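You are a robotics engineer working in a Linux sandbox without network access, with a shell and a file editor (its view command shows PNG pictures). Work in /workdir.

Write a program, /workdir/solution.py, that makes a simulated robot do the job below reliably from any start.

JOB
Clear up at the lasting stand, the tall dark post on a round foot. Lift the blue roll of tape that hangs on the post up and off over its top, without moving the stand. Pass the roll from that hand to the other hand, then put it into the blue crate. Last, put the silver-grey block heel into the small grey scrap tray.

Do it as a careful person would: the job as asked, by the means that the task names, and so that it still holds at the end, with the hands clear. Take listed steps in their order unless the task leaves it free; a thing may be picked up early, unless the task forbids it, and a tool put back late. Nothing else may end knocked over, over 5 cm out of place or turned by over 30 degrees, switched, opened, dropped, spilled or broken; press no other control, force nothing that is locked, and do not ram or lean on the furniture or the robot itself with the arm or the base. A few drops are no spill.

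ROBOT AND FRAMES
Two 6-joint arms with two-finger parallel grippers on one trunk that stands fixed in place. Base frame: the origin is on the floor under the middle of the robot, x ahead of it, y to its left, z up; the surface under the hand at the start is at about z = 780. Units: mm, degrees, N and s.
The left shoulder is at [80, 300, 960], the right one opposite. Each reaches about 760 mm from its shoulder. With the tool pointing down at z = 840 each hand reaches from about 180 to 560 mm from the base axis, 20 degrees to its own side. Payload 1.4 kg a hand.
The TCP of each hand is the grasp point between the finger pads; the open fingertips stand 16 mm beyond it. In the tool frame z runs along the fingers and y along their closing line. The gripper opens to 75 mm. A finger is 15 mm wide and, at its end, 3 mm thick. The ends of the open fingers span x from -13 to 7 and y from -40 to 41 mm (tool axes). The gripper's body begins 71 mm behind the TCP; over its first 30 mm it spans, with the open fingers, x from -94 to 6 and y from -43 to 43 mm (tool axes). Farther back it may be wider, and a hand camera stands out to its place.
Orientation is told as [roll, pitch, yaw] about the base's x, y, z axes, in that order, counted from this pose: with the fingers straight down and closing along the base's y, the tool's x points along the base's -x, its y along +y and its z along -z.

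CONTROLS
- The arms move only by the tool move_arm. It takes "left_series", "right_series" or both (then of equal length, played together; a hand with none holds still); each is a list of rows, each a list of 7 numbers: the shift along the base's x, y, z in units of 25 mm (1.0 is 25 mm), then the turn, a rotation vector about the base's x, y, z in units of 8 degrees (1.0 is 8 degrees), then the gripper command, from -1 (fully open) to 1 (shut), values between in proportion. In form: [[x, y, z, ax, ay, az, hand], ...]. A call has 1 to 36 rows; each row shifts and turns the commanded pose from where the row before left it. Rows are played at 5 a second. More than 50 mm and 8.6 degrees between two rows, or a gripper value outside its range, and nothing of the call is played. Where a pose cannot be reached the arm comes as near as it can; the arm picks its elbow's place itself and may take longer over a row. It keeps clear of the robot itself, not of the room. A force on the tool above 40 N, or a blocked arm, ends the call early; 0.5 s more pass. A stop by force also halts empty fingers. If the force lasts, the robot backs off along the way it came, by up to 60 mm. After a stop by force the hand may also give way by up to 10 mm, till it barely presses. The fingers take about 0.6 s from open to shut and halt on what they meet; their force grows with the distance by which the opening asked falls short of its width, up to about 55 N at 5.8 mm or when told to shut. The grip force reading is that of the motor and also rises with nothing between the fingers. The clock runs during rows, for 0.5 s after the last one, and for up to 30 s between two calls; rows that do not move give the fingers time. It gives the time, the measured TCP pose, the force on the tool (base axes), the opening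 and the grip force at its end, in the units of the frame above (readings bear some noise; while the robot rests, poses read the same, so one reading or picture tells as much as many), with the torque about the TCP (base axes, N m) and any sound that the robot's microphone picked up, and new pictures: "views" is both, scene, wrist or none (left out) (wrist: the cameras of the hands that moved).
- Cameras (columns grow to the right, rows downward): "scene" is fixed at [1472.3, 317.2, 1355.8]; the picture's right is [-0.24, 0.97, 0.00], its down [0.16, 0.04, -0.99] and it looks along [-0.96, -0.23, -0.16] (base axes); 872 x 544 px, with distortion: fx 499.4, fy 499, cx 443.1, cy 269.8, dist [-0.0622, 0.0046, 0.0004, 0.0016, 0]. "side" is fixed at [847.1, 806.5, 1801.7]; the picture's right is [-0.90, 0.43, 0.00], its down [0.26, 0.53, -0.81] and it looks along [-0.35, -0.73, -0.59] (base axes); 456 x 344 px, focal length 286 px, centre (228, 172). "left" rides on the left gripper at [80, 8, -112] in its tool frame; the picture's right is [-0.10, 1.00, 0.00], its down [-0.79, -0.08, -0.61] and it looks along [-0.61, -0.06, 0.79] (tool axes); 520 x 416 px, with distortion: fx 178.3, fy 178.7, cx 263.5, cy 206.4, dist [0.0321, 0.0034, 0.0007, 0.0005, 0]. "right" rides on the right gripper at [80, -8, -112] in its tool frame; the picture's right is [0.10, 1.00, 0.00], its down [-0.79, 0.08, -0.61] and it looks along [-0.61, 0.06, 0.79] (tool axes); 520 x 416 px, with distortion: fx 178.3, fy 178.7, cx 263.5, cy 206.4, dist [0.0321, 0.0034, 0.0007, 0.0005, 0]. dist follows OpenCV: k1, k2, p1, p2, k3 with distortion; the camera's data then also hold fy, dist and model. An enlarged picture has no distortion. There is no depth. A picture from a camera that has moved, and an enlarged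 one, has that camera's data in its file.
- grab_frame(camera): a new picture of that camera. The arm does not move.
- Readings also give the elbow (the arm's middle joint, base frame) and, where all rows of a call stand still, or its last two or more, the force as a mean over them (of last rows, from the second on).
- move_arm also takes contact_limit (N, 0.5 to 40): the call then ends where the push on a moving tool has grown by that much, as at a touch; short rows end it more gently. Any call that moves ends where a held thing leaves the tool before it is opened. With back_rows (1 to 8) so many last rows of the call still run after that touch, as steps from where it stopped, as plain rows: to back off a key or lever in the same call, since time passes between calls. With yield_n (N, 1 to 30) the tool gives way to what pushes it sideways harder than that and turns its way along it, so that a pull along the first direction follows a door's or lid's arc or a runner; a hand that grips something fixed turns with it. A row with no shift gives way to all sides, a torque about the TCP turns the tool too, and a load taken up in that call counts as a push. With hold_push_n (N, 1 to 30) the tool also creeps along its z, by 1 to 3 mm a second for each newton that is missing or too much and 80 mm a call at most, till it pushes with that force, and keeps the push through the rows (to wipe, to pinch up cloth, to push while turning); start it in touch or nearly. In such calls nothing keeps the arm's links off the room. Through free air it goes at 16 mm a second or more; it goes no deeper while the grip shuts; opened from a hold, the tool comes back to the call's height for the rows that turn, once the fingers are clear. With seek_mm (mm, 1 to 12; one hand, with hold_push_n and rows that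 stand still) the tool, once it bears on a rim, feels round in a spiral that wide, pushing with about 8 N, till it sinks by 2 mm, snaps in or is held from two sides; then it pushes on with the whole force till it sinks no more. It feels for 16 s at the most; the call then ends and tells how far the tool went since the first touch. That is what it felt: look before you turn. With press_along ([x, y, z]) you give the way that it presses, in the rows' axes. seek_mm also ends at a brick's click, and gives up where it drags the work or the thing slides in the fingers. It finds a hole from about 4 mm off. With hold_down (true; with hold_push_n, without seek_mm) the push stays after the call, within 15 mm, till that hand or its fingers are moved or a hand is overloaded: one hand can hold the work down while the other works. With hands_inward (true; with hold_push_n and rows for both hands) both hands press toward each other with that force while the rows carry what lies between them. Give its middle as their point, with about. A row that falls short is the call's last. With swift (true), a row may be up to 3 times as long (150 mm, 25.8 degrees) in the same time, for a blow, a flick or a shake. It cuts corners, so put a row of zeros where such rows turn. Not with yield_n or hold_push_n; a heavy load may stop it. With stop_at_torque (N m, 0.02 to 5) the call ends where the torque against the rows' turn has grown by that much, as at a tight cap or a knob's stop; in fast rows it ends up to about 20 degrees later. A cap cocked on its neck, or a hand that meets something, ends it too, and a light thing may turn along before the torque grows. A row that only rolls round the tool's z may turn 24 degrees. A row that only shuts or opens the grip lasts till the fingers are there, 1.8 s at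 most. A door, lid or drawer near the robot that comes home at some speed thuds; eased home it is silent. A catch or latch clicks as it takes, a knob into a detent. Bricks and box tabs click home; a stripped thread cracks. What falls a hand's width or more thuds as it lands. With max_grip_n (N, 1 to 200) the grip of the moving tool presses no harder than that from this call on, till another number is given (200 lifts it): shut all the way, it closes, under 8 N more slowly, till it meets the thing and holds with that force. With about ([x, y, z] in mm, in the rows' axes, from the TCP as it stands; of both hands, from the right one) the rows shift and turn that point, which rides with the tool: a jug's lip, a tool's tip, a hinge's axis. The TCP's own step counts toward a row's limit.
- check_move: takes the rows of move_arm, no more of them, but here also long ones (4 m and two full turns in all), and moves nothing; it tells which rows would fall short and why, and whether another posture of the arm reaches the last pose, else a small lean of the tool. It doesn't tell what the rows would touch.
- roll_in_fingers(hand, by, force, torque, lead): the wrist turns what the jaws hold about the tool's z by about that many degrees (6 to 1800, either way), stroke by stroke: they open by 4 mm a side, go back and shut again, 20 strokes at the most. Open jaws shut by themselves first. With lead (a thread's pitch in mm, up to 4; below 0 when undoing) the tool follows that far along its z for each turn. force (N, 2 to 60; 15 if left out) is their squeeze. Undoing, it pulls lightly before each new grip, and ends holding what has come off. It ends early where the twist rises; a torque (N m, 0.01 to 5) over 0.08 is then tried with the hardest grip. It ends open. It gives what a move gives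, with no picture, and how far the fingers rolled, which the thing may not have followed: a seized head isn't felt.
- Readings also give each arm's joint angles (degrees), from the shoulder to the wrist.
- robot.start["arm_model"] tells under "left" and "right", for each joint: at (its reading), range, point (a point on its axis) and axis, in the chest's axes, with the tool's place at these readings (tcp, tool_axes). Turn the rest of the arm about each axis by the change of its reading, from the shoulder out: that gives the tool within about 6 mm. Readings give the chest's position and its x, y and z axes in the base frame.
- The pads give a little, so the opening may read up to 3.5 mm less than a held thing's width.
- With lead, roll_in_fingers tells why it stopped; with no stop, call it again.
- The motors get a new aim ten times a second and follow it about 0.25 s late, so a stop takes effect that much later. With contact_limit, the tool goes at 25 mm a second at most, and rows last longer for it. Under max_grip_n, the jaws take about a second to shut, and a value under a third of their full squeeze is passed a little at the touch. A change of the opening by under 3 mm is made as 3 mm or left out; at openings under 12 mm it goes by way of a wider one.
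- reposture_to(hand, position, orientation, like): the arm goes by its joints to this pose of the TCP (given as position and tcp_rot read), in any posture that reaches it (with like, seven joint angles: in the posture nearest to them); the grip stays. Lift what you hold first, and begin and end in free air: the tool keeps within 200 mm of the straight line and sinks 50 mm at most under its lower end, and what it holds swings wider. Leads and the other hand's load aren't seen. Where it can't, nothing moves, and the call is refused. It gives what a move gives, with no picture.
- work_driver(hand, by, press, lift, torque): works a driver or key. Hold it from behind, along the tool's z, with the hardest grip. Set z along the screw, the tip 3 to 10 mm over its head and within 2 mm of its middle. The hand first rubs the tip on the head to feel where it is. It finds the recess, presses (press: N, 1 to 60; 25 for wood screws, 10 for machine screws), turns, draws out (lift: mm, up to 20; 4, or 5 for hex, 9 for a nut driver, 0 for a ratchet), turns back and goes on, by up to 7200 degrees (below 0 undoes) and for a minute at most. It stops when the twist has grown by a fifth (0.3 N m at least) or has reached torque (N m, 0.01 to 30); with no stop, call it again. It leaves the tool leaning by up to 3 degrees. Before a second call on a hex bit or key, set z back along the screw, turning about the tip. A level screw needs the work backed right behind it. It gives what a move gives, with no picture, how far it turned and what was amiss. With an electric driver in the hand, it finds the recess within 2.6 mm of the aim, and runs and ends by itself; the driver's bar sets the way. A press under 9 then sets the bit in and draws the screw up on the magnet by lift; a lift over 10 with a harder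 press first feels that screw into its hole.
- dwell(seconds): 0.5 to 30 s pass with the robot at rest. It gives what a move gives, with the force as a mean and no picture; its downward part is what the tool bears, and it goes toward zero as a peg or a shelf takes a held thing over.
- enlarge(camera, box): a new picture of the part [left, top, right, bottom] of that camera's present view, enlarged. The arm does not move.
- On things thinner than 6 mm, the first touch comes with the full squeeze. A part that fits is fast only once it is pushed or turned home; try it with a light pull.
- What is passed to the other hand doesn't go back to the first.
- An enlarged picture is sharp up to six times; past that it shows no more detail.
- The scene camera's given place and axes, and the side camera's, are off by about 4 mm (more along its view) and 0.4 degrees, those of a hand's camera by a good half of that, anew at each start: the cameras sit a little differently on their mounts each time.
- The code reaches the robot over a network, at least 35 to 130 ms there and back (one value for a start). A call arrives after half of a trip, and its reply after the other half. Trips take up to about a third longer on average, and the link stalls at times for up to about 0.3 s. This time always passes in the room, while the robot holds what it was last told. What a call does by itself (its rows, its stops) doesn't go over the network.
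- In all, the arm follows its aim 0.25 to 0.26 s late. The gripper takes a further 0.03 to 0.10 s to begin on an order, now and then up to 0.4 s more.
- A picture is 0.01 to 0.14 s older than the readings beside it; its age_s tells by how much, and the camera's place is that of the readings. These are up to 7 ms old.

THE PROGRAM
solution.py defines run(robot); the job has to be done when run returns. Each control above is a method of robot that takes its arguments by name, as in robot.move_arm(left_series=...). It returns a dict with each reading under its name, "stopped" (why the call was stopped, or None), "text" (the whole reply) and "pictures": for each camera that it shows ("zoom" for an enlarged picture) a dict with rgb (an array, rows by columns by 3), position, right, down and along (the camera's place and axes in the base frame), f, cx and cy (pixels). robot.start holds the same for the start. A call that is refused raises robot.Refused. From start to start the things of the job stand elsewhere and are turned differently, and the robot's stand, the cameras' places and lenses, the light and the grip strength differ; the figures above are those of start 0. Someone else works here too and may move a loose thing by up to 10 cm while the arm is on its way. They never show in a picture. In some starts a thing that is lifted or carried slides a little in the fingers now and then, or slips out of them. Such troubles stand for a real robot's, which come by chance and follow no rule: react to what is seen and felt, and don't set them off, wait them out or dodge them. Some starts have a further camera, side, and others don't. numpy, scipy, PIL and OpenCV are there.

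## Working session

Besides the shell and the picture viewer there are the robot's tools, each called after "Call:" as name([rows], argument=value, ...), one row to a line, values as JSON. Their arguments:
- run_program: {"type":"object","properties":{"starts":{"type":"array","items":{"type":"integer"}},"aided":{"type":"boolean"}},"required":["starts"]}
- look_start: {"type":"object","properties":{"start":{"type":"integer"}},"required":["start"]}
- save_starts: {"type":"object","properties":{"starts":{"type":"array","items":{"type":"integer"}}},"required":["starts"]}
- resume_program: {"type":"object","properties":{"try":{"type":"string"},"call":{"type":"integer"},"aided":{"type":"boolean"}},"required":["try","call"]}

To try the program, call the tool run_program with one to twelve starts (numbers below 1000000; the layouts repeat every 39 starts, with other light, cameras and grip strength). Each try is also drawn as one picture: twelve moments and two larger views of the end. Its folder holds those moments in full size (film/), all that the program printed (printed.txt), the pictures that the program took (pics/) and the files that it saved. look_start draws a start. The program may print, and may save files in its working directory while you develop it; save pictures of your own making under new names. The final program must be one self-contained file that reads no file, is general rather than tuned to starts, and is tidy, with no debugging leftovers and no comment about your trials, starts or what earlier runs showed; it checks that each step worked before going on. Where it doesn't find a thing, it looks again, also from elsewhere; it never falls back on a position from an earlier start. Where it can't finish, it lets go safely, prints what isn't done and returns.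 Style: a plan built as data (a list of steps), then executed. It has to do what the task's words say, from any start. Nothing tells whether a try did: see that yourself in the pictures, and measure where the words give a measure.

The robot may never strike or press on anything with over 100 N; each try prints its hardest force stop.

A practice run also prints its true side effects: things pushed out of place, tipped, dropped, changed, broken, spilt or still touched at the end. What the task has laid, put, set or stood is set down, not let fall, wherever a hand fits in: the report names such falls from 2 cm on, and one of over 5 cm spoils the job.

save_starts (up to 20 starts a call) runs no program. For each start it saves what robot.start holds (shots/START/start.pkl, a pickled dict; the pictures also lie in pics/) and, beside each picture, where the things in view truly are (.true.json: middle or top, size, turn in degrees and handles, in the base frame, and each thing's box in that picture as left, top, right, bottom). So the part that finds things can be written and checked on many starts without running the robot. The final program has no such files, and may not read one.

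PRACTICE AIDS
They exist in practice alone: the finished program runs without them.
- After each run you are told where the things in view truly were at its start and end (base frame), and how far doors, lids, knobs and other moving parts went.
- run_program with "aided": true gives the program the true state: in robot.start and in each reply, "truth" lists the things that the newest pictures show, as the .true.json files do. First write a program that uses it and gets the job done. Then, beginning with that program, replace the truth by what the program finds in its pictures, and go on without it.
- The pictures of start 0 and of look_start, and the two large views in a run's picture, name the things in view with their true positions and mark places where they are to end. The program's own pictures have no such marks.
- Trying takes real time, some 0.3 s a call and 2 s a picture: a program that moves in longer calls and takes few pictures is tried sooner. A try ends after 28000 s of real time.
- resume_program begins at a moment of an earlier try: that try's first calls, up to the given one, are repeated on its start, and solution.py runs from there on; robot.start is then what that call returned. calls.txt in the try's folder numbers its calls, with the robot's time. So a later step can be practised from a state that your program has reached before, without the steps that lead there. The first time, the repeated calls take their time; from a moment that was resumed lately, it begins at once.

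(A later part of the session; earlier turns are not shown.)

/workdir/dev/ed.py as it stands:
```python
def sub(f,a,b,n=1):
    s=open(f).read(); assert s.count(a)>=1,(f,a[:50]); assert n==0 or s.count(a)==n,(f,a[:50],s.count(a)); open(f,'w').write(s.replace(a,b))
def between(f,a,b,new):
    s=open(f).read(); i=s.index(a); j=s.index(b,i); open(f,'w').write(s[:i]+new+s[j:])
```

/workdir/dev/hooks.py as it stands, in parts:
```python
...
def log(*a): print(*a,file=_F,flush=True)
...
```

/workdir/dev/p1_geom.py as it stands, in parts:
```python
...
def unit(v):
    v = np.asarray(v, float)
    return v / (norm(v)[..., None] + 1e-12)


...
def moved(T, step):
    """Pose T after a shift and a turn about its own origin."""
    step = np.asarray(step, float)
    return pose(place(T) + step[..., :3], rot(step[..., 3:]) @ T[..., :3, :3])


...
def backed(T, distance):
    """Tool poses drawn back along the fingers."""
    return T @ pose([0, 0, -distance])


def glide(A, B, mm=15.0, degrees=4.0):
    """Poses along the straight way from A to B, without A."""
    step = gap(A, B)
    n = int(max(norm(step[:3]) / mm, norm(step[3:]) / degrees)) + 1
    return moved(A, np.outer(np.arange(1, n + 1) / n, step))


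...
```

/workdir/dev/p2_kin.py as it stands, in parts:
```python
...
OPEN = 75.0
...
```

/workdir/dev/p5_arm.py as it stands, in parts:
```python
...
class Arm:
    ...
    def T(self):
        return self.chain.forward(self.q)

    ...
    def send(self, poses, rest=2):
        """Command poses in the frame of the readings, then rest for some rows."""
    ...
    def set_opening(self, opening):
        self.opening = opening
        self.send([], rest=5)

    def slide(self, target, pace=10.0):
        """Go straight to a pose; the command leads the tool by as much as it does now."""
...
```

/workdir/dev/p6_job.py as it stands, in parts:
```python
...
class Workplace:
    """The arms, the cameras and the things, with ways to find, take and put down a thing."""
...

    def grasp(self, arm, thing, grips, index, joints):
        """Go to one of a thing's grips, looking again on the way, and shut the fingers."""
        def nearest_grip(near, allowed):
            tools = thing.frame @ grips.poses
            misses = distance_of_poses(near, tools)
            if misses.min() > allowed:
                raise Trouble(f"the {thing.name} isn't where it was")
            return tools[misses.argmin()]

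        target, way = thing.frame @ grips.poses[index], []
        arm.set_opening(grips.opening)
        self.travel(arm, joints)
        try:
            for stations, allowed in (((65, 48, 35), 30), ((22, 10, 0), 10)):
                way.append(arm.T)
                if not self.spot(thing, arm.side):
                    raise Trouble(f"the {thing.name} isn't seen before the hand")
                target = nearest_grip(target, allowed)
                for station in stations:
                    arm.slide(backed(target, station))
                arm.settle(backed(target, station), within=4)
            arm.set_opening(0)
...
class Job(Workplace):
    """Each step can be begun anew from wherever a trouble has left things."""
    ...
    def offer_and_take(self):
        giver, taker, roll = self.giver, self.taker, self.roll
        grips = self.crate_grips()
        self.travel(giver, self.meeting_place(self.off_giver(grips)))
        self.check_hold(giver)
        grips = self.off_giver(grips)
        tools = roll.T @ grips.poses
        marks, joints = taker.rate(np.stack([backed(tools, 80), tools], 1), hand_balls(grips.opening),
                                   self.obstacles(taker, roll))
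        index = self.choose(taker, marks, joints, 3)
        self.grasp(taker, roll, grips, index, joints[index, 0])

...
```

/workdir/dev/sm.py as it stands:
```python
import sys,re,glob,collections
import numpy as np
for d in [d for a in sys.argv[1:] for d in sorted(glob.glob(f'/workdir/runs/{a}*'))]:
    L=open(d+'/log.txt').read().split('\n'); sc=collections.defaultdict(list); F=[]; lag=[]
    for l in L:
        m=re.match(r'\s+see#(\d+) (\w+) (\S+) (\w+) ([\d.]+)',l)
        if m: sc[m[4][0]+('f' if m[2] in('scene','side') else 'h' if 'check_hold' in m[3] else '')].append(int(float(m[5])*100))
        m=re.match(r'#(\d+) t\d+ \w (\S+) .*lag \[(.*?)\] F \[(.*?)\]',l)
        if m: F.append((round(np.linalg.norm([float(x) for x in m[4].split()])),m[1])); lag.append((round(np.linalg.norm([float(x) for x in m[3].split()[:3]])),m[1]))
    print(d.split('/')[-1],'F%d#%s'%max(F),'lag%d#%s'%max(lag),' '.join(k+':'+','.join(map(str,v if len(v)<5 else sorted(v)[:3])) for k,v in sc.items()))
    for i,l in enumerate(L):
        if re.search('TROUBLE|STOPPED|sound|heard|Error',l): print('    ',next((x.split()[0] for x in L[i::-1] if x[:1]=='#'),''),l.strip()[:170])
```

Call:
run_program(starts=[28,16,20,9], aided=true)

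```text
start 28: the program ran to its end; ended at 242 s after 131 calls; force stops 0; side effects: none; picture: runs/013_start28/film.png
truly, at the start (base frame, mm): masking tape middle [613.0, -341.0, 1235.0], turned -92.0 degrees; last crate middle [690.0, 250.0, 865.0], turned 0.0 degrees; block heel middle [593.0, -236.0, 816.0], turned -32.0 degrees; scrap tray middle [574.0, -23.0, 800.0], turned 16.0 degrees; lasting stand middle [611.0, -345.0, 1015.0], turned -90.0 degrees; insole board offcut middle [532.0, -19.0, 785.0], turned 65.0 degrees; insole board offcut middle [578.0, -36.0, 785.0], turned 98.0 degrees; staple carton flap middle [549.0, 545.0, 782.0], turned to 86.0 degrees (shut 0.0, open 88.0); insole board offcut middle [608.0, 4.0, 785.0], turned 83.0 degrees; sponge middle [650.0, -610.0, 796.0]; stand wing screw middle [636.0, -315.0, 1235.0], turned to 0.4 degrees (shut 0.0, open 180.0); staple carton middle [605.0, 581.0, 791.0], turned -147.0 degrees; air coupler middle [492.0, 671.0, 800.0], turned 99.0 degrees; stand pin middle [611.0, -345.0, 1268.0], turned to 0.5 degrees (shut 0.0, open 360.0); magazine cover middle [595.0, 623.0, 799.0], slid to 0.0 (shut 0.0, open 105.0); cement brush middle [510.0, -710.0, 788.0], turned 86.0 degrees
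truly, at the end (base frame, mm): masking tape middle [686.0, 258.0, 796.0], turned -26.0 degrees; last crate middle [690.0, 250.0, 865.0], turned 0.0 degrees; block heel middle [576.0, -17.0, 811.0], turned 78.0 degrees; scrap tray middle [574.0, -23.0, 800.0], turned 16.0 degrees; lasting stand middle [611.0, -345.0, 1015.0], turned -90.0 degrees; stand wing screw middle [636.0, -315.0, 1235.0], turned to 0.3 degrees (shut 0.0, open 180.0); stand pin middle [611.0, -345.0, 1268.0], turned to 0.5 degrees (shut 0.0, open 360.0); staple carton flap middle [549.0, 545.0, 782.0], turned to 86.0 degrees (shut 0.0, open 88.0); insole board offcut middle [532.0, -19.0, 785.0], turned 65.0 degrees; insole board offcut middle [578.0, -36.0, 785.0], turned 98.0 degrees; staple strip middle [598.0, 567.0, 784.0], turned -147.0 degrees; staple strip middle [586.0, 580.0, 784.0], turned -147.0 degrees
truly, parts that move: staple carton flap turns from 0 (shut) to 88 (open) degrees: 86 at the start, 86 to 86 on the way, 86 at the end; stand wing screw turns from 0 (shut) to 180 (open) degrees: 0.4 at the start, 0.3 to 0.4 on the way, 0.3 at the end; stand pin turns from 0 (shut) to 360 (open) degrees: 0.5 at the start, 0.5 to 0.5 on the way, 0.5 at the end; magazine cover slides from 0 (shut) to 105 (open) mm: 0 at the start, 0 to 0 on the way, 0 at the end
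Done: the roll is in the crate and the heel in the tray.

start 16: the program ran to its end; ended at 274 s after 140 calls; force stops 0; side effects: none; picture: runs/013_start16/film.png
truly, at the start (base frame, mm): masking tape middle [513.0, -341.0, 1235.0], turned -92.0 degrees; last crate middle [590.0, 250.0, 865.0], turned 0.0 degrees; block heel middle [493.0, -236.0, 816.0], turned -32.0 degrees; scrap tray middle [561.0, -19.0, 800.0], turned 86.0 degrees; lasting stand middle [511.0, -345.0, 1015.0], turned -90.0 degrees; staple carton flap middle [449.0, 545.0, 782.0], turned to 86.0 degrees (shut 0.0, open 88.0); insole board offcut middle [548.0, 23.0, 785.0], turned 152.0 degrees; staple carton middle [505.0, 581.0, 791.0], turned -147.0 degrees; magazine cover middle [495.0, 623.0, 799.0], slid to 0.0 (shut 0.0, open 105.0); insole board offcut middle [575.0, -20.0, 785.0], turned 167.0 degrees; air coupler middle [392.0, 671.0, 800.0], turned 99.0 degrees; two-strap shoe last middle [720.0, 650.0, 832.0], turned 77.0 degrees; sponge middle [550.0, -610.0, 796.0]; stand wing screw middle [536.0, -315.0, 1235.0], turned to 0.4 degrees (shut 0.0, open 180.0); air stapler middle [507.0, 694.0, 801.0], turned 99.0 degrees; two-strap shoe last middle [801.0, 632.0, 832.0], turned 60.0 degrees
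truly, at the end (base frame, mm): masking tape middle [591.0, 225.0, 796.0], turned 8.0 degrees; last crate middle [590.0, 250.0, 865.0], turned 0.0 degrees; block heel middle [558.0, -17.0, 812.0], turned 4.0 degrees; scrap tray middle [561.0, -19.0, 800.0], turned 86.0 degrees; lasting stand middle [511.0, -345.0, 1015.0], turned -90.0 degrees; stand wing screw middle [536.0, -315.0, 1235.0], turned to 0.3 degrees (shut 0.0, open 180.0); stand pin middle [511.0, -345.0, 1268.0], turned to 0.5 degrees (shut 0.0, open 360.0); staple carton flap middle [449.0, 545.0, 782.0], turned to 86.0 degrees (shut 0.0, open 88.0); staple strip middle [498.0, 567.0, 784.0], turned -147.0 degrees; staple strip middle [486.0, 580.0, 784.0], turned -147.0 degrees; staple carton middle [505.0, 581.0, 791.0], turned -147.0 degrees; insole board offcut middle [542.0, -57.0, 785.0], turned 134.0 degrees; magazine cover middle [495.0, 623.0, 799.0], slid to 0.0 (shut 0.0, open 105.0); insole board offcut middle [548.0, 23.0, 785.0], turned 152.0 degrees; air coupler middle [392.0, 671.0, 800.0], turned 99.0 degrees; insole board offcut middle [575.0, -20.0, 785.0], turned 167.0 degrees
truly, parts that move: staple carton flap turns from 0 (shut) to 88 (open) degrees: 86 at the start, 86 to 86 on the way, 86 at the end; magazine cover slides from 0 (shut) to 105 (open) mm: 0 at the start, 0 to 0 on the way, 0 at the end; stand wing screw turns from 0 (shut) to 180 (open) degrees: 0.4 at the start, 0.3 to 0.4 on the way, 0.3 at the end; stand pin turns from 0 (shut) to 360 (open) degrees: 0.5 at the start, 0.5 to 0.5 on the way, 0.5 at the end
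pass the roll to the other hand: the roll isn't where it was
Done: the roll is in the crate and the heel in the tray.

start 20: the program ran to its end; ended at 251 s after 139 calls; force stops 0; side effects: none; picture: runs/013_start20/film.png
truly, at the start (base frame, mm): masking tape middle [513.0, -391.0, 1235.0], turned -92.0 degrees; last crate middle [590.0, 200.0, 865.0], turned 0.0 degrees; block heel middle [493.0, -286.0, 816.0], turned -32.0 degrees; scrap tray middle [497.0, -105.0, 800.0], turned 111.0 degrees; lasting stand middle [511.0, -395.0, 1015.0], turned -90.0 degrees; insole board offcut middle [496.0, -147.0, 785.0], turned 160.0 degrees; insole board offcut middle [510.0, -100.0, 785.0], turned -167.0 degrees; insole board offcut middle [468.0, -73.0, 785.0], turned 178.0 degrees; stand wing screw middle [536.0, -365.0, 1235.0], turned to 0.4 degrees (shut 0.0, open 180.0); sponge middle [550.0, -660.0, 796.0]; stand pin middle [511.0, -395.0, 1268.0], turned to 0.5 degrees (shut 0.0, open 360.0)
truly, at the end (base frame, mm): masking tape middle [604.0, 195.0, 796.0], turned 9.0 degrees; last crate middle [590.0, 200.0, 865.0], turned 0.0 degrees; block heel middle [502.0, -102.0, 812.0], turned 31.0 degrees; scrap tray middle [497.0, -105.0, 800.0], turned 111.0 degrees; lasting stand middle [511.0, -395.0, 1015.0], turned -90.0 degrees; stand wing screw middle [536.0, -365.0, 1235.0], turned to 0.3 degrees (shut 0.0, open 180.0); stand pin middle [511.0, -395.0, 1268.0], turned to 0.5 degrees (shut 0.0, open 360.0); insole board offcut middle [496.0, -147.0, 785.0], turned 160.0 degrees; insole board offcut middle [468.0, -73.0, 785.0], turned 178.0 degrees; staple strip middle [498.0, 517.0, 784.0], turned -147.0 degrees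; staple strip middle [486.0, 530.0, 784.0], turned -147.0 degrees; staple carton middle [505.0, 531.0, 791.0], turned -147.0 degrees; magazine cover middle [495.0, 573.0, 799.0], slid to 0.0 (shut 0.0, open 105.0)
truly, parts that move: stand wing screw turns from 0 (shut) to 180 (open) degrees: 0.4 at the start, 0.3 to 0.4 on the way, 0.3 at the end; stand pin turns from 0 (shut) to 360 (open) degrees: 0.5 at the start, 0.5 to 0.5 on the way, 0.5 at the end; magazine cover slides from 0 (shut) to 105 (open) mm: 0 at the start, 0 to 0 on the way, 0 at the end; safety foot slides from 0 (shut) to 5 (open) mm: -0 at the start, -0 to -0 on the way, -0 at the end; stapler trigger turns from 0 (shut) to 24 (open) degrees: -0 at the start, -0 to -0 on the way, -0 at the end
Done: the roll is in the crate and the heel in the tray.

start 9: the program ran to its end; ended at 265 s after 144 calls; force stops 0; side effects: none; picture: runs/013_start9/film.png
truly, at the start (base frame, mm): masking tape middle [563.0, -241.0, 1235.0], turned -92.0 degrees; last crate middle [640.0, 350.0, 865.0], turned 0.0 degrees; block heel middle [543.0, -136.0, 816.0], turned -32.0 degrees; scrap tray middle [501.0, 83.0, 800.0], turned -155.0 degrees; lasting stand middle [561.0, -245.0, 1015.0], turned -90.0 degrees; insole board offcut middle [495.0, 96.0, 785.0], turned -73.0 degrees; sponge middle [600.0, -510.0, 796.0]; insole board offcut middle [471.0, 52.0, 785.0], turned -88.0 degrees; insole board offcut middle [543.0, 85.0, 785.0], turned -106.0 degrees; cement brush middle [460.0, -610.0, 788.0], turned 86.0 degrees; cement pot middle [590.0, -630.0, 808.0], turned -90.0 degrees; stand wing screw middle [586.0, -215.0, 1235.0], turned to 0.4 degrees (shut 0.0,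 open 180.0); staple carton flap middle [499.0, 645.0, 782.0], turned to 86.0 degrees (shut 0.0, open 88.0); stand pin middle [561.0, -245.0, 1268.0], turned to 0.5 degrees (shut 0.0, open 360.0)
truly, at the end (base frame, mm): masking tape middle [640.0, 328.0, 796.0], turned -17.0 degrees; last crate middle [640.0, 350.0, 865.0], turned 0.0 degrees; block heel middle [490.0, 82.0, 812.0], turned 78.0 degrees; scrap tray middle [501.0, 83.0, 800.0], turned -155.0 degrees; lasting stand middle [561.0, -245.0, 1015.0], turned -90.0 degrees; stand pin middle [561.0, -245.0, 1268.0], turned to 0.5 degrees (shut 0.0, open 360.0); insole board offcut middle [495.0, 96.0, 785.0], turned -73.0 degrees; stand wing screw middle [586.0, -215.0, 1235.0], turned to 0.3 degrees (shut 0.0, open 180.0); insole board offcut middle [471.0, 52.0, 785.0], turned -88.0 degrees; insole board offcut middle [543.0, 85.0, 785.0], turned -106.0 degrees; sponge middle [600.0, -510.0, 796.0]; cement brush middle [460.0, -610.0, 788.0], turned 86.0 degrees
truly, parts that move: stand wing screw turns from 0 (shut) to 180 (open) degrees: 0.4 at the start, 0.3 to 0.4 on the way, 0.3 at the end; staple carton flap turns from 0 (shut) to 88 (open) degrees: 86 at the start, 86 to 86 on the way, 86 at the end; stand pin turns from 0 (shut) to 360 (open) degrees: 0.5 at the start, 0.5 to 0.5 on the way, 0.5 at the end; magazine cover slides from 0 (shut) to 105 (open) mm: 0 at the start, 0 to 0 on the way, 0 at the end
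put the heel into the tray: the heel isn't where it was
Done: the roll is in the crate and the heel in the tray.
```

```bash
cd /workdir/dev; python3 sm.py 013; for s in 28 20; do grep -A7 "set_opening<grasp<pick_up.* w 5" ../runs/013_start$s/log.txt | cut -c1-170|head -8; done; grep -B7 TROUBLE ../runs/013_start16/log.txt | cut -c1-170;  grep -B4 TROUBLE ../runs/013_start9/log.txt | cut -c1-170
```

```text
013_start16 F6#121 lag13#132 Cf:82,83,88 Rf:81,82 Pf:55 C:80,63,70 R:76,79,79 Rh:79,83,84 Ph:66,63,63 Tf:61,88 T:80,65,75 Hf:90,78 H:79,80,82 Hh:80,82,69
     #51 TROUBLE the roll isn't where it was
013_start20 F8#85 lag32#85 Cf:53,55,64 Rf:83,83 Pf:56 C:78,67,87 R:81,82,85 Rh:82,87,92 Ph:64,64,67 Tf:30,37,44 T:85,72,76 Hf:88,78 H:81,82,82 Hh:80,82,81
013_start28 F10#74 lag15#41 Cf:72,72,78 Rf:84,85 Pf:48 C:79,65,82 R:80,82,82 Rh:84,85,89 Ph:55,60,52 Tf:55,65 T:78,71,73 Hf:88,80 H:79,80,81 Hh:81,81,78
013_start9 F7#74 lag15#84 Cf:74,74,80 Rf:67,78 Pf:47 C:72,63,75 R:73,80,84 Rh:76,76,84 Ph:70,48,64 Tf:67,84 T:76,67,71 Hf:89,73 H:14,78,78 Hh:81,84,78
     #99 TROUBLE the heel isn't where it was
#107 t204 r set_opening<grasp<pick_up 0 [ 582.5 -236.8  824.6] lag [ 0.4  0.8 -3.8  0.1  0.1  0.3] F [-2.3 -0.2  0.1] w 56.7
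  see#108 right sight<grasp<pick_up HEEL 0.82 [ 582.1 -236.8  816.8] n [0.0, 0.01, 1.0] d [  1.2  -0.7   0.1  -0.4  -0.  -10.2]
#109 t206 r slide<pick_up<put_into 5 [ 578.7 -237.4  852.2] lag [ 3.9  1.3 14.   0.5 -1.5  0.3] F [ 0.7  0.2 -3. ] w 56.7
  see#110 right check_hold<pick_up<put_into HEEL 0.81 [ 578.7 -237.8  844.3] n [0.03, 0.01, 1.0] d [ 0.6 -0.4 -0.2 -0.   0.2 -0.7]
  see#111 right check_hold<set_down<put_into HEEL 0.81 [ 578.6 -237.8  844.4] n [0.03, 0.01, 1.0] d [-0.1  0.1  0.2 -0.  -0.1 -0. ]
#112 t215 r travel<travel<set_down 31 [561.  -22.1 876.8] lag [-0.9  5.6 -0.6  0.7 -0.3  1.2] F [-5.8 -1.7 -0.2] w 56.7
  see#113 right check_hold<set_down<put_into HEEL 0.78 [560.8 -22.7 869.2] n [0.01, 0.02, 1.0] d [-0.4 -0.6  0.3 -0.4  0.1 -1.1]
  see#114 right sight<spot<check_place TRAY 0.71 [562.8 -17.4 820.8] n [-0.02, 0.01, 1.0] d [ 2.3 -1.   1.5 -0.3 -1.2 -0.6]
#115 t215 r set_opening<grasp<pick_up 0 [ 487.5 -294.9  818.3] lag [ 2.4 -0.2 -2.1  0.2 -0.2  0.3] F [-3.9  0.3  1.6] w 57.5
  see#116 right sight<grasp<pick_up HEEL 0.82 [ 486.9 -293.5  809.7] n [0.01, 0.02, 1.0] d [ 1.2  1.4 -0.6 -0.9  0.5  3.3]
#117 t217 r slide<pick_up<put_into 5 [ 485.3 -294.6  852.9] lag [ 4.3 -0.5  8.6  0.2 -1.5  0.1] F [-0.3 -0.1 -1.9] w 57.5
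  see#118 right check_hold<pick_up<put_into HEEL 0.80 [ 484.8 -293.1  844.1] n [0.03, 0.02, 1.0] d [ 0.2  0.  -0.2 -0.1  0.  -0.4]
  see#119 right check_hold<set_down<put_into HEEL 0.82 [ 484.7 -293.1  844.1] n [0.03, 0.02, 1.0] d [-0.   0.   0.  -0.1 -0.  -0.8]
#120 t224 r travel<travel<set_down 22 [ 492.6 -108.9  873.8] lag [ 1.2  3.7 -0.4  0.2 -0.2  0.7] F [-4.6 -2.1  0. ] w 57.5
  see#121 right check_hold<set_down<put_into HEEL 0.81 [ 490.4 -108.7  864.8] n [0.0, 0.0, 1.0] d [-0.6 -0.4 -0.2  0.   0.1 -0.2]
  see#122 right sight<spot<check_place TRAY 0.72 [ 489.7 -105.4  813.6] n [0.01, -0.01, 1.0] d [-2.7 -0.5 -2.   0.4  0.3  0.1]
#46 t94 r slide<slide_on_post<unthread 5 [ 479.5 -334.4 1354.3] lag [-0.6  0.7  6.6 -0.2 -1.7  0.3] F [-0.3  0.4  0.6] w 24.4
  see#47 right check_hold<lift_off<carry_out ROLL 0.92 [ 527.7 -350.1 1368.3] n [-0.25, 0.07, 0.97] d [-0.1 -0.3 -0.1  0.4 -0.  -1.4]
#48 t107 r travel<travel<offer_and_take 32 [447.1 -18.8 984.9] lag [-0.6  0.8  5.   0.9 -1.6 -0. ] F [0.6 0.2 1.2] w 24.4
  see#49 right check_hold<offer_and_take<hand_over ROLL 0.84 [493.6   5.2 982.6] n [0.03, 0.04, 1.0] d [-0.4  0.4 -0.4 -0.1  0.1 -1. ]
#50 t109 l set_opening<grasp<offer_and_take 0 [ 319.2  300.2 1014.9] lag [ 0.3 -0.2  0.6  0.  -0.3  0. ] F [ 1.3 -0.8  2.2] w 44.9
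#51 t115 l travel<travel<grasp 22 [ 496.8   90.2 1044.6] lag [ 1.8 -3.8 -1.  -0.2 -0.3 -0.7] F [-4.2  1.3 -1.8] w 44.9
  see#52 left sight<spot<grasp ROLL 0.93 [459.5   1.1 977.3] n [0.01, 0.03, 1.0] d [-34.1  -4.1  -5.4   0.2  -1.2   2.9]
TROUBLE the roll isn't where it was
#99 t197 r travel<travel<grasp 15 [ 490.7 -100.3  879.1] lag [ 0.5  1.9 -2.  -0.6 -0.2 -0.1] F [-3.2 -4.1  1.7] w 75.0
  see#100 right sight<spot<grasp HEEL 0.14 [ 511.7 -121.4  818.9] n [0.0, 0.04, 1.0] d [-31.1   6.5   2.4  -2.   -1.7 -86.1]
  see#101 right search<spot<grasp HEEL 0.91 [ 483.3 -170.7  816.4] n [0.02, 0.02, 1.0] d [-10.6   8.5   4.4  -1.1   0.9   1.1]
  see#102 right sight<search<spot HEEL 0.82 [ 483.6 -171.   816.1] n [0.02, 0.02, 1.0] d [ 0.3 -0.3 -0.3 -1.   1.1  0.5]
TROUBLE the heel isn't where it was
```

```bash
cd /workdir/dev; python3 - <<'E'
from ed import *
f='p6_job.py'
sub(f,'for stations, allowed in (((65, 48, 35), 30), ((22, 10, 0), 10)):','for stations, allowed in (((65, 48, 35), leeway), ((22, 10, 0), 10)):')
sub(f,'def grasp(self, arm, thing, grips, index, joints):','def grasp(self, arm, thing, grips, index, joints, leeway=30):')
sub(f,'self.grasp(taker, roll, grips, index, joints[index, 0])','self.grasp(taker, roll, grips, index, joints[index, 0], leeway=48)')
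E
cat >> hooks.py <<'E'
# ---- sabotage
_done=set()
def _once(k):
    if k in _done: return False
    _done.add(k); return True
def _drop(arm,step=None):
    if step is not None: arm.slide(moved(arm.T,step))
    th=arm.load; arm.load=None; log('SABOTAGE drop',th.name); arm.set_opening(OPEN); arm.send([],rest=5)
    arm.send(glide(arm.aim,backed(arm.aim,0 if step is None else 45))); arm.load=th; arm.set_opening(0)
def _seed(job): return np.random.default_rng(int(abs(job.robot.start['pictures']['scene']['position'][0])*10))
if MODE=='topple':
    _sd=Workplace.set_down
    def w(s,arm,*a):
        if arm.load is s.heel and _once('h'):
            ax=unit(np.cross(arm.T[:3,1],Z)); _drop(arm,[15,10,5,*(ax*_seed(s).choice([-48,48]))])
        return _sd(s,arm,*a)
    Workplace.set_down=w
if MODE=='rolldrop':
    _sp=Job.slide_on_post; _co=Job.check_hold; _n=[0]
    def w(s,*a):
        _sp(s,*a); _n[0]+=1
        if _n[0]==s.when: _drop(s.giver)
    Job.slide_on_post=w
    def w(s,arm):
        who=sys._getframe(1).f_code.co_name
        if not hasattr(s,'when'): s.when=_seed(s).choice([2,4,6,7]); s.kind=WHERE or _seed(s).choice(['give','take','crate']); log('SABOTAGE plan',s.when,s.kind)
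        if arm.load is s.roll:
            if who=='offer_and_take' and s.kind=='give' and _once('r'): _drop(arm)
            if who=='set_down' and s.kind=='take' and _once('r'): _drop(arm)
            if who=='set_down' and s.kind=='crate' and not _once('c') and _once('r'): _drop(arm)
        return _co(s,arm)
    Job.check_hold=w
if MODE=='nofixed':
    _i=Workplace.__init__
    def w(s,r): _i(s,r); s.fixed=[]
    Workplace.__init__=w
E
cat build.sh; cat > build.sh <<'E'
#!/bin/bash
cd /workdir/dev
cat p1_geom.py p2_kin.py p3_vis.py p4_things.py p5_arm.py p6_job.py > ../solution.py
if [ "$1" != final ]; then echo "MODE='$1'; WHERE='$2'" >> ../solution.py; cat hooks.py >> ../solution.py; fi
python3 -m py_compile ../solution.py && wc -l ../solution.py
E
sed -i "s/'TROUBLE|STOPPED/'SABOT|TROUBLE|STOPPED/" sm.py; ./build.sh topple
```

```text
#!/bin/bash
cd /workdir/dev; cat p1_geom.py p2_kin.py p3_vis.py p4_things.py p5_arm.py p6_job.py > ../solution.py
[ "$1" = final ] || cat hooks.py >> ../solution.py
python3 -m py_compile ../solution.py && wc -l ../solution.py
1631 ../solution.py
```

Call:
run_program(starts=[21,22,23,26], aided=true)

```text
start 21: the program ran to its end; ended at 292 s after 166 calls; force stops 0; side effects: heel tipped; picture: runs/014_start21/film.png
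truly, at the start (base frame, mm): masking tape middle [513.0, -341.0, 1235.0], turned -92.0 degrees; last crate middle [590.0, 250.0, 865.0], turned 0.0 degrees; block heel middle [493.0, -236.0, 816.0], turned -32.0 degrees; scrap tray middle [537.0, -40.0, 800.0], turned 162.0 degrees; lasting stand middle [511.0, -345.0, 1015.0], turned -90.0 degrees; staple carton flap middle [449.0, 545.0, 782.0], turned to 86.0 degrees (shut 0.0, open 88.0); staple carton middle [505.0, 581.0, 791.0], turned -147.0 degrees; insole board offcut middle [494.0, -42.0, 785.0], turned -132.0 degrees; magazine cover middle [495.0, 623.0, 799.0], slid to 0.0 (shut 0.0, open 105.0); insole board offcut middle [541.0, -27.0, 785.0], turned -117.0 degrees; insole board offcut middle [569.0, -67.0, 785.0], turned -150.0 degrees; air coupler middle [392.0, 671.0, 800.0], turned 99.0 degrees; sponge middle [550.0, -610.0, 796.0]; stapler trigger middle [536.0, 693.0, 800.0], turned to -0.0 degrees (shut 0.0, open 24.0); two-strap shoe last middle [720.0, 650.0, 832.0], turned 77.0 degrees; stand wing screw middle [536.0, -315.0, 1235.0], turned to 0.4 degrees (shut 0.0, open 180.0)
truly, at the end (base frame, mm): masking tape middle [646.0, 249.0, 796.0], turned 8.0 degrees; last crate middle [590.0, 250.0, 865.0], turned 0.0 degrees; block heel middle [563.0, -36.0, 809.0], turned 65.0 degrees; scrap tray middle [537.0, -40.0, 800.0], turned 162.0 degrees; lasting stand middle [511.0, -345.0, 1015.0], turned -90.0 degrees; stand wing screw middle [536.0, -315.0, 1235.0], turned to 0.3 degrees (shut 0.0, open 180.0); stand pin middle [511.0, -345.0, 1268.0], turned to 0.5 degrees (shut 0.0, open 360.0); staple carton flap middle [449.0, 545.0, 782.0], turned to 86.0 degrees (shut 0.0, open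 88.0); insole board offcut middle [494.0, -42.0, 785.0], turned -132.0 degrees; staple strip middle [498.0, 567.0, 784.0], turned -147.0 degrees; staple strip middle [486.0, 580.0, 784.0], turned -147.0 degrees; insole board offcut middle [569.0, -67.0, 785.0], turned -150.0 degrees; staple carton middle [505.0, 581.0, 791.0], turned -147.0 degrees; insole board offcut middle [542.0, -26.0, 785.0], turned -117.0 degrees; magazine cover middle [495.0, 623.0, 799.0], slid to 0.0 (shut 0.0, open 105.0); air coupler middle [392.0, 671.0, 800.0], turned 99.0 degrees
truly, parts that move: staple carton flap turns from 0 (shut) to 88 (open) degrees: 86 at the start, 86 to 86 on the way, 86 at the end; magazine cover slides from 0 (shut) to 105 (open) mm: 0 at the start, 0 to 0 on the way, 0 at the end; stapler trigger turns from 0 (shut) to 24 (open) degrees: -0 at the start, -0 to -0 on the way, -0 at the end; stand wing screw turns from 0 (shut) to 180 (open) degrees: 0.4 at the start, 0.3 to 0.4 on the way, 0.3 at the end; stand pin turns from 0 (shut) to 360 (open) degrees: 0.5 at the start, 0.5 to 0.5 on the way, 0.5 at the end
put the heel into the tray: the heel has left the right hand
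put the heel into the tray: the heel has slid in the fingers
Done: the roll is in the crate and the heel in the tray.

start 22: the program ran to its end; ended at 257 s after 141 calls; force stops 0; side effects: none; picture: runs/014_start22/film.png
truly, at the start (base frame, mm): masking tape middle [513.0, -341.0, 1235.0], turned -92.0 degrees; last crate middle [590.0, 250.0, 865.0], turned 0.0 degrees; block heel middle [493.0, -236.0, 816.0], turned -32.0 degrees; scrap tray middle [460.0, 7.0, 800.0], turned 31.0 degrees; lasting stand middle [511.0, -345.0, 1015.0], turned -90.0 degrees; insole board offcut middle [486.0, 41.0, 785.0], turned 98.0 degrees; insole board offcut middle [467.0, -5.0, 785.0], turned 113.0 degrees; insole board offcut middle [418.0, 0.0, 785.0], turned 80.0 degrees; magazine cover middle [495.0, 623.0, 799.0], slid to 0.0 (shut 0.0, open 105.0); two-strap shoe last middle [720.0, 650.0, 832.0], turned 77.0 degrees; sponge middle [550.0, -610.0, 796.0]; stand wing screw middle [536.0, -315.0, 1235.0], turned to 0.4 degrees (shut 0.0, open 180.0); air stapler middle [507.0, 694.0, 801.0], turned 99.0 degrees; stand pin middle [511.0, -345.0, 1268.0], turned to 0.5 degrees (shut 0.0, open 360.0); two-strap shoe last middle [801.0, 632.0, 832.0], turned 60.0 degrees; cement brush middle [410.0, -710.0, 788.0], turned 86.0 degrees
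truly, at the end (base frame, mm): masking tape middle [622.0, 224.0, 796.0], turned 16.0 degrees; last crate middle [590.0, 250.0, 865.0], turned 0.0 degrees; block heel middle [459.0, 13.0, 811.0], turned 118.0 degrees; scrap tray middle [460.0, 7.0, 800.0], turned 31.0 degrees; lasting stand middle [511.0, -345.0, 1015.0], turned -90.0 degrees; stand wing screw middle [536.0, -315.0, 1235.0], turned to 0.3 degrees (shut 0.0, open 180.0); stand pin middle [511.0, -345.0, 1268.0], turned to 0.5 degrees (shut 0.0, open 360.0); staple carton flap middle [449.0, 545.0, 782.0], turned to 86.0 degrees (shut 0.0, open 88.0); insole board offcut middle [487.0, 42.0, 785.0], turned 98.0 degrees; insole board offcut middle [418.0, 0.0, 785.0], turned 80.0 degrees; staple strip middle [498.0, 567.0, 784.0], turned -147.0 degrees; insole board offcut middle [467.0, -5.0, 785.0], turned 113.0 degrees; staple strip middle [486.0, 580.0, 784.0], turned -147.0 degrees; staple carton middle [505.0, 581.0, 791.0], turned -147.0 degrees; magazine cover middle [495.0, 623.0, 799.0], slid to 0.0 (shut 0.0, open 105.0); sponge middle [550.0, -610.0, 796.0]
truly, parts that move: magazine cover slides from 0 (shut) to 105 (open) mm: 0 at the start, 0 to 0 on the way, 0 at the end; stand wing screw turns from 0 (shut) to 180 (open) degrees: 0.4 at the start, 0.3 to 0.4 on the way, 0.3 at the end; stand pin turns from 0 (shut) to 360 (open) degrees: 0.5 at the start, 0.5 to 0.5 on the way, 0.5 at the end; staple carton flap turns from 0 (shut) to 88 (open) degrees: 86 at the start, 86 to 86 on the way, 86 at the end
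put the heel into the tray: the right arm can't reach
Done: the roll is in the crate and the heel in the tray.

start 23: the program ran to its end; ended at 316 s after 180 calls; force stops 0; side effects: heel tipped; picture: runs/014_start23/film.png
truly, at the start (base frame, mm): masking tape middle [513.0, -341.0, 1235.0], turned -92.0 degrees; last crate middle [590.0, 250.0, 865.0], turned 0.0 degrees; block heel middle [493.0, -236.0, 816.0], turned -32.0 degrees; scrap tray middle [561.0, -28.0, 800.0], turned -106.0 degrees; lasting stand middle [511.0, -345.0, 1015.0], turned -90.0 degrees; staple carton flap middle [449.0, 545.0, 782.0], turned to 86.0 degrees (shut 0.0, open 88.0); staple carton middle [505.0, 581.0, 791.0], turned -147.0 degrees; insole board offcut middle [587.0, 5.0, 785.0], turned -57.0 degrees; magazine cover middle [495.0, 623.0, 799.0], slid to 0.0 (shut 0.0, open 105.0); insole board offcut middle [548.0, -24.0, 785.0], turned -24.0 degrees; insole board offcut middle [565.0, -71.0, 785.0], turned -39.0 degrees; air coupler middle [392.0, 671.0, 800.0], turned 99.0 degrees; safety foot middle [612.0, 672.0, 796.0], slid to -0.0 (shut 0.0, open 5.0); stapler trigger middle [536.0, 693.0, 800.0], turned to -0.0 degrees (shut 0.0, open 24.0); sponge middle [550.0, -610.0, 796.0]; two-strap shoe last middle [720.0, 650.0, 832.0], turned 77.0 degrees
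truly, at the end (base frame, mm): masking tape middle [599.0, 250.0, 796.0], turned 5.0 degrees; last crate middle [590.0, 250.0, 865.0], turned 0.0 degrees; block heel middle [569.0, -12.0, 806.0], turned -19.0 degrees; scrap tray middle [561.0, -28.0, 800.0], turned -106.0 degrees; lasting stand middle [511.0, -345.0, 1015.0], turned -90.0 degrees; stand wing screw middle [536.0, -315.0, 1235.0], turned to 0.4 degrees (shut 0.0, open 180.0); stand pin middle [511.0, -345.0, 1268.0], turned to 0.5 degrees (shut 0.0, open 360.0); staple carton flap middle [449.0, 545.0, 782.0], turned to 86.0 degrees (shut 0.0, open 88.0); staple strip middle [498.0, 567.0, 784.0], turned -147.0 degrees; staple strip middle [486.0, 580.0, 784.0], turned -147.0 degrees; insole board offcut middle [565.0, -71.0, 785.0], turned -39.0 degrees; staple carton middle [505.0, 581.0, 791.0], turned -147.0 degrees; insole board offcut middle [547.0, -24.0, 785.0], turned -24.0 degrees; magazine cover middle [495.0, 623.0, 799.0], slid to 0.0 (shut 0.0, open 105.0); air coupler middle [392.0, 671.0, 800.0], turned 99.0 degrees; sponge middle [550.0, -610.0, 796.0]
truly, parts that move: staple carton flap turns from 0 (shut) to 88 (open) degrees: 86 at the start, 86 to 86 on the way, 86 at the end; magazine cover slides from 0 (shut) to 105 (open) mm: 0 at the start, 0 to 0 on the way, 0 at the end; safety foot slides from 0 (shut) to 5 (open) mm: -0 at the start, -0 to -0 on the way, -0 at the end; stapler trigger turns from 0 (shut) to 24 (open) degrees: -0 at the start, -0 to -0 on the way, -0 at the end; stand wing screw turns from 0 (shut) to 180 (open) degrees: 0.4 at the start, 0.4 to 0.4 on the way, 0.4 at the end; stand pin turns from 0 (shut) to 360 (open) degrees: 0.5 at the start, 0.5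 to 0.5 on the way, 0.5 at the end
put the heel into the tray: the heel has left the right hand
Done: the roll is in the crate and the heel in the tray.

start 26: the program ran to its end; ended at 992 s after 588 calls; force stops 0; side effects: heel was dropped, not set down; block heel was let fall 5 cm into its place; picture: runs/014_start26/film.png
truly, at the start (base frame, mm): masking tape middle [563.0, -291.0, 1235.0], turned -92.0 degrees; last crate middle [640.0, 300.0, 865.0], turned 0.0 degrees; block heel middle [543.0, -186.0, 816.0], turned -32.0 degrees; scrap tray middle [580.0, -33.0, 800.0], turned 30.0 degrees; lasting stand middle [561.0, -295.0, 1015.0], turned -90.0 degrees; insole board offcut middle [538.0, -39.0, 785.0], turned 79.0 degrees; sponge middle [600.0, -560.0, 796.0]; staple carton flap middle [499.0, 595.0, 782.0], turned to 86.0 degrees (shut 0.0, open 88.0); insole board offcut middle [607.0, 1.0, 785.0], turned 97.0 degrees; cement brush middle [460.0, -660.0, 788.0], turned 86.0 degrees; stand wing screw middle [586.0, -265.0, 1235.0], turned to 0.4 degrees (shut 0.0, open 180.0); staple strip middle [548.0, 617.0, 784.0], turned -147.0 degrees; stand pin middle [561.0, -295.0, 1268.0], turned to 0.5 degrees (shut 0.0, open 360.0); staple strip middle [536.0, 630.0, 784.0], turned -147.0 degrees; staple carton middle [555.0, 631.0, 791.0], turned -147.0 degrees; cement pot middle [590.0, -680.0, 808.0], turned -90.0 degrees
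truly, at the end (base frame, mm): masking tape middle [690.0, 281.0, 796.0], turned -10.0 degrees; last crate middle [640.0, 300.0, 865.0], turned 0.0 degrees; block heel middle [576.0, -123.0, 813.0], turned 1.0 degrees; scrap tray middle [580.0, -32.0, 800.0], turned 29.0 degrees; lasting stand middle [561.0, -295.0, 1015.0], turned -90.0 degrees; stand wing screw middle [586.0, -265.0, 1235.0], turned to 0.3 degrees (shut 0.0, open 180.0); stand pin middle [561.0, -295.0, 1268.0], turned to 0.5 degrees (shut 0.0, open 360.0); insole board offcut middle [538.0, -38.0, 785.0], turned 78.0 degrees; staple carton flap middle [499.0, 595.0, 782.0], turned to 86.0 degrees (shut 0.0, open 88.0); insole board offcut middle [587.0, -44.0, 785.0], turned 111.0 degrees; sponge middle [600.0, -560.0, 796.0]
truly, parts that move: staple carton flap turns from 0 (shut) to 88 (open) degrees: 86 at the start, 86 to 86 on the way, 86 at the end; stand wing screw turns from 0 (shut) to 180 (open) degrees: 0.4 at the start, 0.3 to 0.4 on the way, 0.3 at the end; stand pin turns from 0 (shut) to 360 (open) degrees: 0.5 at the start, 0.5 to 0.5 on the way, 0.5 at the end; magazine cover slides from 0 (shut) to 105 (open) mm: 0 at the start, 0 to 0 on the way, 0 at the end
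put the roll into the crate: the crate isn't where it was
put the heel into the tray: the heel has left the right hand
put the heel into the tray: the right hand has no room
put the heel into the tray: the heel isn't found
put the heel into the tray: the right hand has no room
put the heel into the tray: the right hand has no room
put the heel into the tray: the heel isn't found
put the heel into the tray: the heel isn't found
put the heel into the tray: the right hand has no room
Not done: put the heel into the tray; take the first hand clear
```

```bash
cd /workdir/dev; python3 sm.py 014 | cut -c1-200; grep -B3 "TROUBLE the crate" ../runs/014_start26/log.txt | cut -c1-170; grep "see.*CRATE" ../runs/014_start26/log.txt | head -9| cut -c1-100; for s in 21 23; do sed -n '/has left/,$p' ../runs/014_start$s/log.txt | grep "see#\|grasp<pick_up.* w [345]" | cut -c1-150 | head -16; done;  sed -n '/has left/,$p' ../runs/014_start26/log.txt | grep "see#" | cut -c1-130 | head -14
```

```text
014_start21 F8#57 lag14#89 Cf:75,77,85 Rf:86,86 Pf:59 C:81,63,86 R:77,78,84 Rh:79,80,83 Ph:66,63,64 Tf:74,71 T:80,76,75 Hf:86,79,90,76 H:41,62,72 Hh:47,50,71
     #115 SABOTAGE drop heel
     #118 TROUBLE the heel has left the right hand
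     #121 TROUBLE the right hand has no room
     #142 TROUBLE the heel has slid in the fingers
014_start22 F10#65 lag14#133 Cf:6,75,78 Rf:71,79 Pf:51 C:26,52,66 R:78,78,80 Rh:76,76,84 Ph:66,63,61 Tf:68,84 T:73,76,77 Hf:89,73 H:79,80,81 Hh:77,76,81
     #116 TROUBLE the right arm can't reach
014_start23 F5#92 lag13#84 Cf:84,84,90 Rf:79,85 Pf:56 C:79,63,88 R:79,82,83 Rh:80,83,86 Ph:69,64,68 Tf:71,77 T:84,76,78 Hf:26,37,39 H:21,24,30 Hh:80,76,77,74
     #112 SABOTAGE drop heel
     #115 TROUBLE the heel has left the right hand
014_start26 F11#89 lag29#85 Cf:79,80,82 Rf:83,81 Pf:55 C:71,65,77 R:79,80,84 Rh:83,83,84 Ph:64,61,64 Tf:56,84 T:83 Hf:16,20,21 H:0,0,20 Hh:85
     #69 TROUBLE the crate isn't where it was
     #116 SABOTAGE drop heel
     #119 TROUBLE the heel has left the right hand
     #167 TROUBLE the right hand has no room
     #258 TROUBLE the heel isn't found
     #302 TROUBLE the right hand has no room
     #346 TROUBLE the right hand has no room
     #437 TROUBLE the heel isn't found
     #534 TROUBLE the heel isn't found
     #578 TROUBLE the right hand has no room
#69 t150 l travel<travel<set_down 28 [658.9 347.5 872.7] lag [ 2.4  2.6 -1.9  0.2 -0.7  0.4] F [-1.2 -1.   0.9] w 18.5
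  see#70 left check_hold<set_down<put_into ROLL 0.84 [667.8 299.5 859.5] n [0.01, 0.01, 1.0] d [-0.1 -0.   0.2 -0.2 -0.   0.5]
  see#71 scene sight<spot<check_place CRATE 0.80 [639.3 307.8 927. ] n [-0.01, 0.02, 1.0] d [ -3.4  10.9 -23.9  -1.8  -1.3  -5.1]
TROUBLE the crate isn't where it was
  see#5 scene search<spot<survey_with CRATE 0.84 [643.  299.5 934.5] n [-0.0, 0.03, 1.0] d [-15.   4
  see#10 scene sight<spot<calibrate CRATE 0.85 [643.4 301.2 933.8] n [0.0, 0.03, 1.0] d [  0.4   1.7
  see#11 left sight<spot<calibrate CRATE 0.71 [641.3 305.2 945.2] n [0.01, -0.02, 1.0] d [-2.   4.  
  see#13 scene sight<spot<calibrate CRATE 0.84 [642.5 301.9 932.8] n [0.0, 0.03, 1.0] d [ -0.3   2.5
  see#14 left sight<spot<calibrate CRATE 0.65 [642.9 295.8 952.2] n [0.03, -0.02, 1.0] d [ 0.3 -6.  
  see#17 scene sight<spot<calibrate CRATE 0.82 [642.7 301.8 933.1] n [0.0, 0.03, 1.0] d [ -1.    5. 
  see#18 right sight<spot<calibrate CRATE 0.77 [647.8 302.5 989.3] n [0.01, -0.09, 1.0] d [ 5.   0.7
  see#71 scene sight<spot<check_place CRATE 0.80 [639.3 307.8 927. ] n [-0.01, 0.02, 1.0] d [ -3.4  
  see#77 scene sight<spot<check_place CRATE 0.84 [639.3 307.5 927.1] n [-0.02, 0.02, 1.0] d [ 0.  -0
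  see#123 scene search<spot<find HEEL 0.90 [ 483.1 -267.5  814.6] n [-0.76, -0.62, 0.19] d [-185.2 -527.1    2.6   73.2  -35.4  -41.8]
  see#124 scene sight<search<spot HEEL 0.76 [ 482.7 -268.6  814.6] n [-0.77, -0.6, 0.2] d [-0.4 -1.1 -0.  15.7  7.6 -1.4]
  see#126 right sight<spot<find HEEL 0.72 [ 480.3 -264.8  809. ] n [-0.78, -0.6, 0.2] d [-2.4  3.8 -5.6 15.5  7.  -0.3]
  see#129 right sight<spot<grasp HEEL 0.83 [ 481.  -268.7  808.9] n [-0.77, -0.6, 0.19] d [ 0.7 -3.9 -0.1 14.2  5.4  1.1]
  see#133 right sight<spot<grasp HEEL 0.84 [ 480.6 -269.6  809.3] n [-0.77, -0.6, 0.2] d [-0.3 -0.9  0.4 13.9  5.7 -0.2]
#137 t247 r set_opening<grasp<pick_up 0 [ 480.1 -272.9  814.8] lag [ 0.4  1.8 -3.7  0.6  0.1 -0. ] F [-3.7  0.   2.3] w 49.3
  see#138 right sight<grasp<pick_up HEEL 0.41 [ 488.4 -274.6  809.6] n [-0.62, -0.78, 0.12] d [ 7.7 -5.   0.4 16.8  4.3 14.1]
  see#140 right check_hold<pick_up<put_into HEEL 0.47 [ 477.2 -273.6  842.6] n [-0.77, -0.62, 0.16] d [ 1.7 -4.1  1.6 -3.6 -7.4  2. ]
  see#141 right check_hold<set_down<put_into HEEL 0.50 [ 476.1 -272.5  843.6] n [-0.77, -0.62, 0.13] d [ 0.6 -3.   2.7 -1.  -7.6  1.6]
  see#143 right check_hold<set_down<put_into HEEL 0.71 [546.  -49.1 870.8] n [0.62, -0.78, 0.08] d [ 2.2 -0.3  2.2 14.8 -2.2  4.3]
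  see#146 right check_hold<set_down<put_into HEEL 0.75 [545.5 -49.8 870.6] n [0.6, -0.79, 0.07] d [-0.4 -0.8 -0.   0.4  1.  -1.1]
  see#148 right check_hold<set_down<put_into HEEL 0.77 [543.  -42.1 870.7] n [0.81, -0.51, 0.27] d [-0.5  0.2 -0.1  1.  -1.1  0.4]
  see#149 right sight<spot<check_place TRAY 0.76 [531.4 -46.6 816.9] n [-0.0, -0.02, 1.0] d [ 0.6 -4.9 -2.7  1.  -0.3 -0.5]
  see#164 right sight<spot<put_into HEEL 0.62 [558.3 -37.1 807.9] n [0.93, -0.34, 0.13] d [   7.2   11.6   -0.6 -101.6   55.8  -15. ]
  see#165 right sight<spot<check_place TRAY 0.75 [531.6 -46.6 818.2] n [-0.0, -0.01, 1.0] d [ 0.2  0.   1.3  0.8 -0.   0.5]
  see#121 scene search<spot<find HEEL 0.63 [ 522.2 -125.8  808.8] n [0.14, -0.96, 0.25] d [ -97.5 -133.    -3.2   72.3   22.4  -15.4]
  see#122 scene sight<search<spot HEEL 0.41 [ 507.5 -130.1  797.8] n [0.15, -0.96, 0.22] d [-14.7  -4.3 -11.   -0.3  26.4   0.9]
  see#123 scene sight<search<spot HEEL 0.26 [ 631.3 -413.   811.4] n [0.71, 0.46, 0.54] d [  5.2   0.7   1.2  -4.2 -21.1   9.2]
  see#124 scene sight<search<spot HEEL 0.39 [ 499.  -176.9  805.2] n [0.17, -0.96, 0.24] d [-9.6 -0.5 -6.3  0.7  3.7  7.8]
  see#125 scene sight<search<spot HEEL 0.37 [ 457.3 -419.8  808.3] n [0.9, 0.35, 0.27] d [ -1.8  -2.2  -1.6 -13.9  -5.7  -0.1]
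  see#126 side search<spot<find HEEL 0.96 [ 514.4 -170.4  809.8] n [0.04, 1.0, 0.08] d [ -97.3 -431.7   -2.2  -30.7  101.5  109.1]
  see#127 side sight<search<spot HEEL 0.76 [ 514.3 -169.8  813.6] n [0.06, 1.0, 0.0] d [ -0.1   0.6   3.8 -14.7   6.5  -0.6]
  see#129 right sight<spot<find HEEL 0.40 [ 501.5 -167.7  808.8] n [-0.12, 0.99, 0.13] d [-12.7   2.1  -4.8  -7.6 151.8  32.9]
  see#130 right search<spot<find HEEL 0.66 [ 508.2 -168.1  809.2] n [-0.15, 0.98, 0.15] d [ 62.5  -5.4  -2.8 -58.6  76.4  97.6]
  see#131 right sight<search<spot HEEL 0.57 [ 496.9 -167.3  811.5] n [-0.07, 0.99, 0.14] d [ -11.2    0.8    2.3   19.5 -143.5  -23.8]
  see#132 right sight<search<spot HEEL 0.30 [ 492.4 -120.4  800.3] n [-0.11, 0.05, 0.99] d [  2.7 -38.   -6.7   1.8  -7.2 -73.5]
  see#133 right sight<search<spot HEEL 0.53 [ 500.7 -167.7  809. ] n [-0.11, 0.99, 0.12] d [ 28.3  -0.6  -2.5 -29.3 -18.6  90.1]
  see#134 right sight<search<spot HEEL 0.21 [ 603.1 -278.6  807.1] n [-0.05, 0.05, 1.0] d [  7.8  -7.4  -5.2  -4.3   0.3 100.4]
  see#136 right sight<spot<find HEEL 0.46 [ 499.5 -167.9  813.2] n [0.05, 1.0, -0.0] d [-14.8   1.9  -0.4  -6.  100.4  13.2]
  see#137 right search<spot<find HEEL 0.59 [ 502.2 -169.   813.9] n [0.12, 0.99, 0.11] d [ 18.5 -10.2   1.9 -83.8  -0.6 -12.2]
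  see#138 right sight<search<spot HEEL 0.51 [ 499.9 -168.2  812.2] n [0.06, 1.0, 0.01] d [ -2.3   0.7  -1.6 -12.7 -43.6   2.8]
  see#125 scene search<spot<find HEEL 0.67 [ 408.7 -214.4  808.7] n [0.88, -0.44, 0.16] d [-385.6 -335.6   -3.3    9.2   81.8  -33
  see#126 scene sight<search<spot HEEL 0.33 [ 401.7 -212.1  803.8] n [0.88, -0.45, 0.17] d [-7.   2.2 -4.9 -2.8  0.2 -0.4]
  see#127 scene sight<search<spot HEEL 0.35 [646.7 -60.9 820.8] n [0.04, -0.94, 0.35] d [-18.2 -44.2   9.1   3.    8.1 176.7]
  see#128 scene sight<search<spot HEEL 0.36 [332.3 -68.1 810.3] n [0.74, 0.67, 0.0] d [ 0.5  1.6  2.5 -5.9  5.8 -0.5]
  see#129 scene sight<search<spot HEEL 0.33 [631.9 -42.4 785.6] n [-0.02, -0.01, 1.0] d [ -16.     7.5  -25.2   -5.5 -105.3  135.4
  see#130 side search<spot<find HEEL 0.96 [ 583.9 -130.9  813.9] n [-0.41, 0.67, 0.62] d [ -88.4 -416.1    1.9    2.6  -62.1 -111.
  see#131 side sight<search<spot HEEL 0.71 [ 583.5 -125.6  816.4] n [-0.44, 0.57, 0.69] d [-0.4  5.3  2.6 29.   8.4  3.5]
  see#133 right sight<spot<find HEEL 0.28 [ 571.1 -108.6  815.4] n [-0.67, -0.62, 0.41] d [-12.4  17.   -1.1  72.9  -0.9  62.7]
  see#134 right search<spot<find HEEL 0.59 [ 734.3 -244.4  809.4] n [-0.97, -0.13, 0.19] d [ 156.1 -193.6   -2.6   73.6  -48.   -8
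  see#135 right sight<search<spot HEEL 0.31 [ 719.  -244.3  815.5] n [-0.95, -0.11, 0.3] d [-15.3   0.    6.1  -5.4   8.3  -0.8]
  see#136 right sight<search<spot HEEL 0.40 [504.  -73.1 822.8] n [-0.05, -0.04, 1.0] d [-6.   0.7  9.5  2.6 -2.6  0.1]
  see#137 right sight<search<spot HEEL 0.46 [ 451.8 -130.6  816. ] n [-0.97, -0.1, 0.23] d [-5.8 -0.3  5.   0.5 -1.6 -1.8]
  see#138 right sight<search<spot HEEL 0.33 [ 570.1 -113.5  817.9] n [-0.42, -0.82, 0.38] d [-3.5  0.4  2.  -0.7 13.2 -1.4]
  see#140 right sight<spot<find HEEL 0.38 [ 569.5 -116.8  817.2] n [-0.06, 0.02, 1.0] d [-14.    8.8   0.8  66.8  28.5 -11.4]
```

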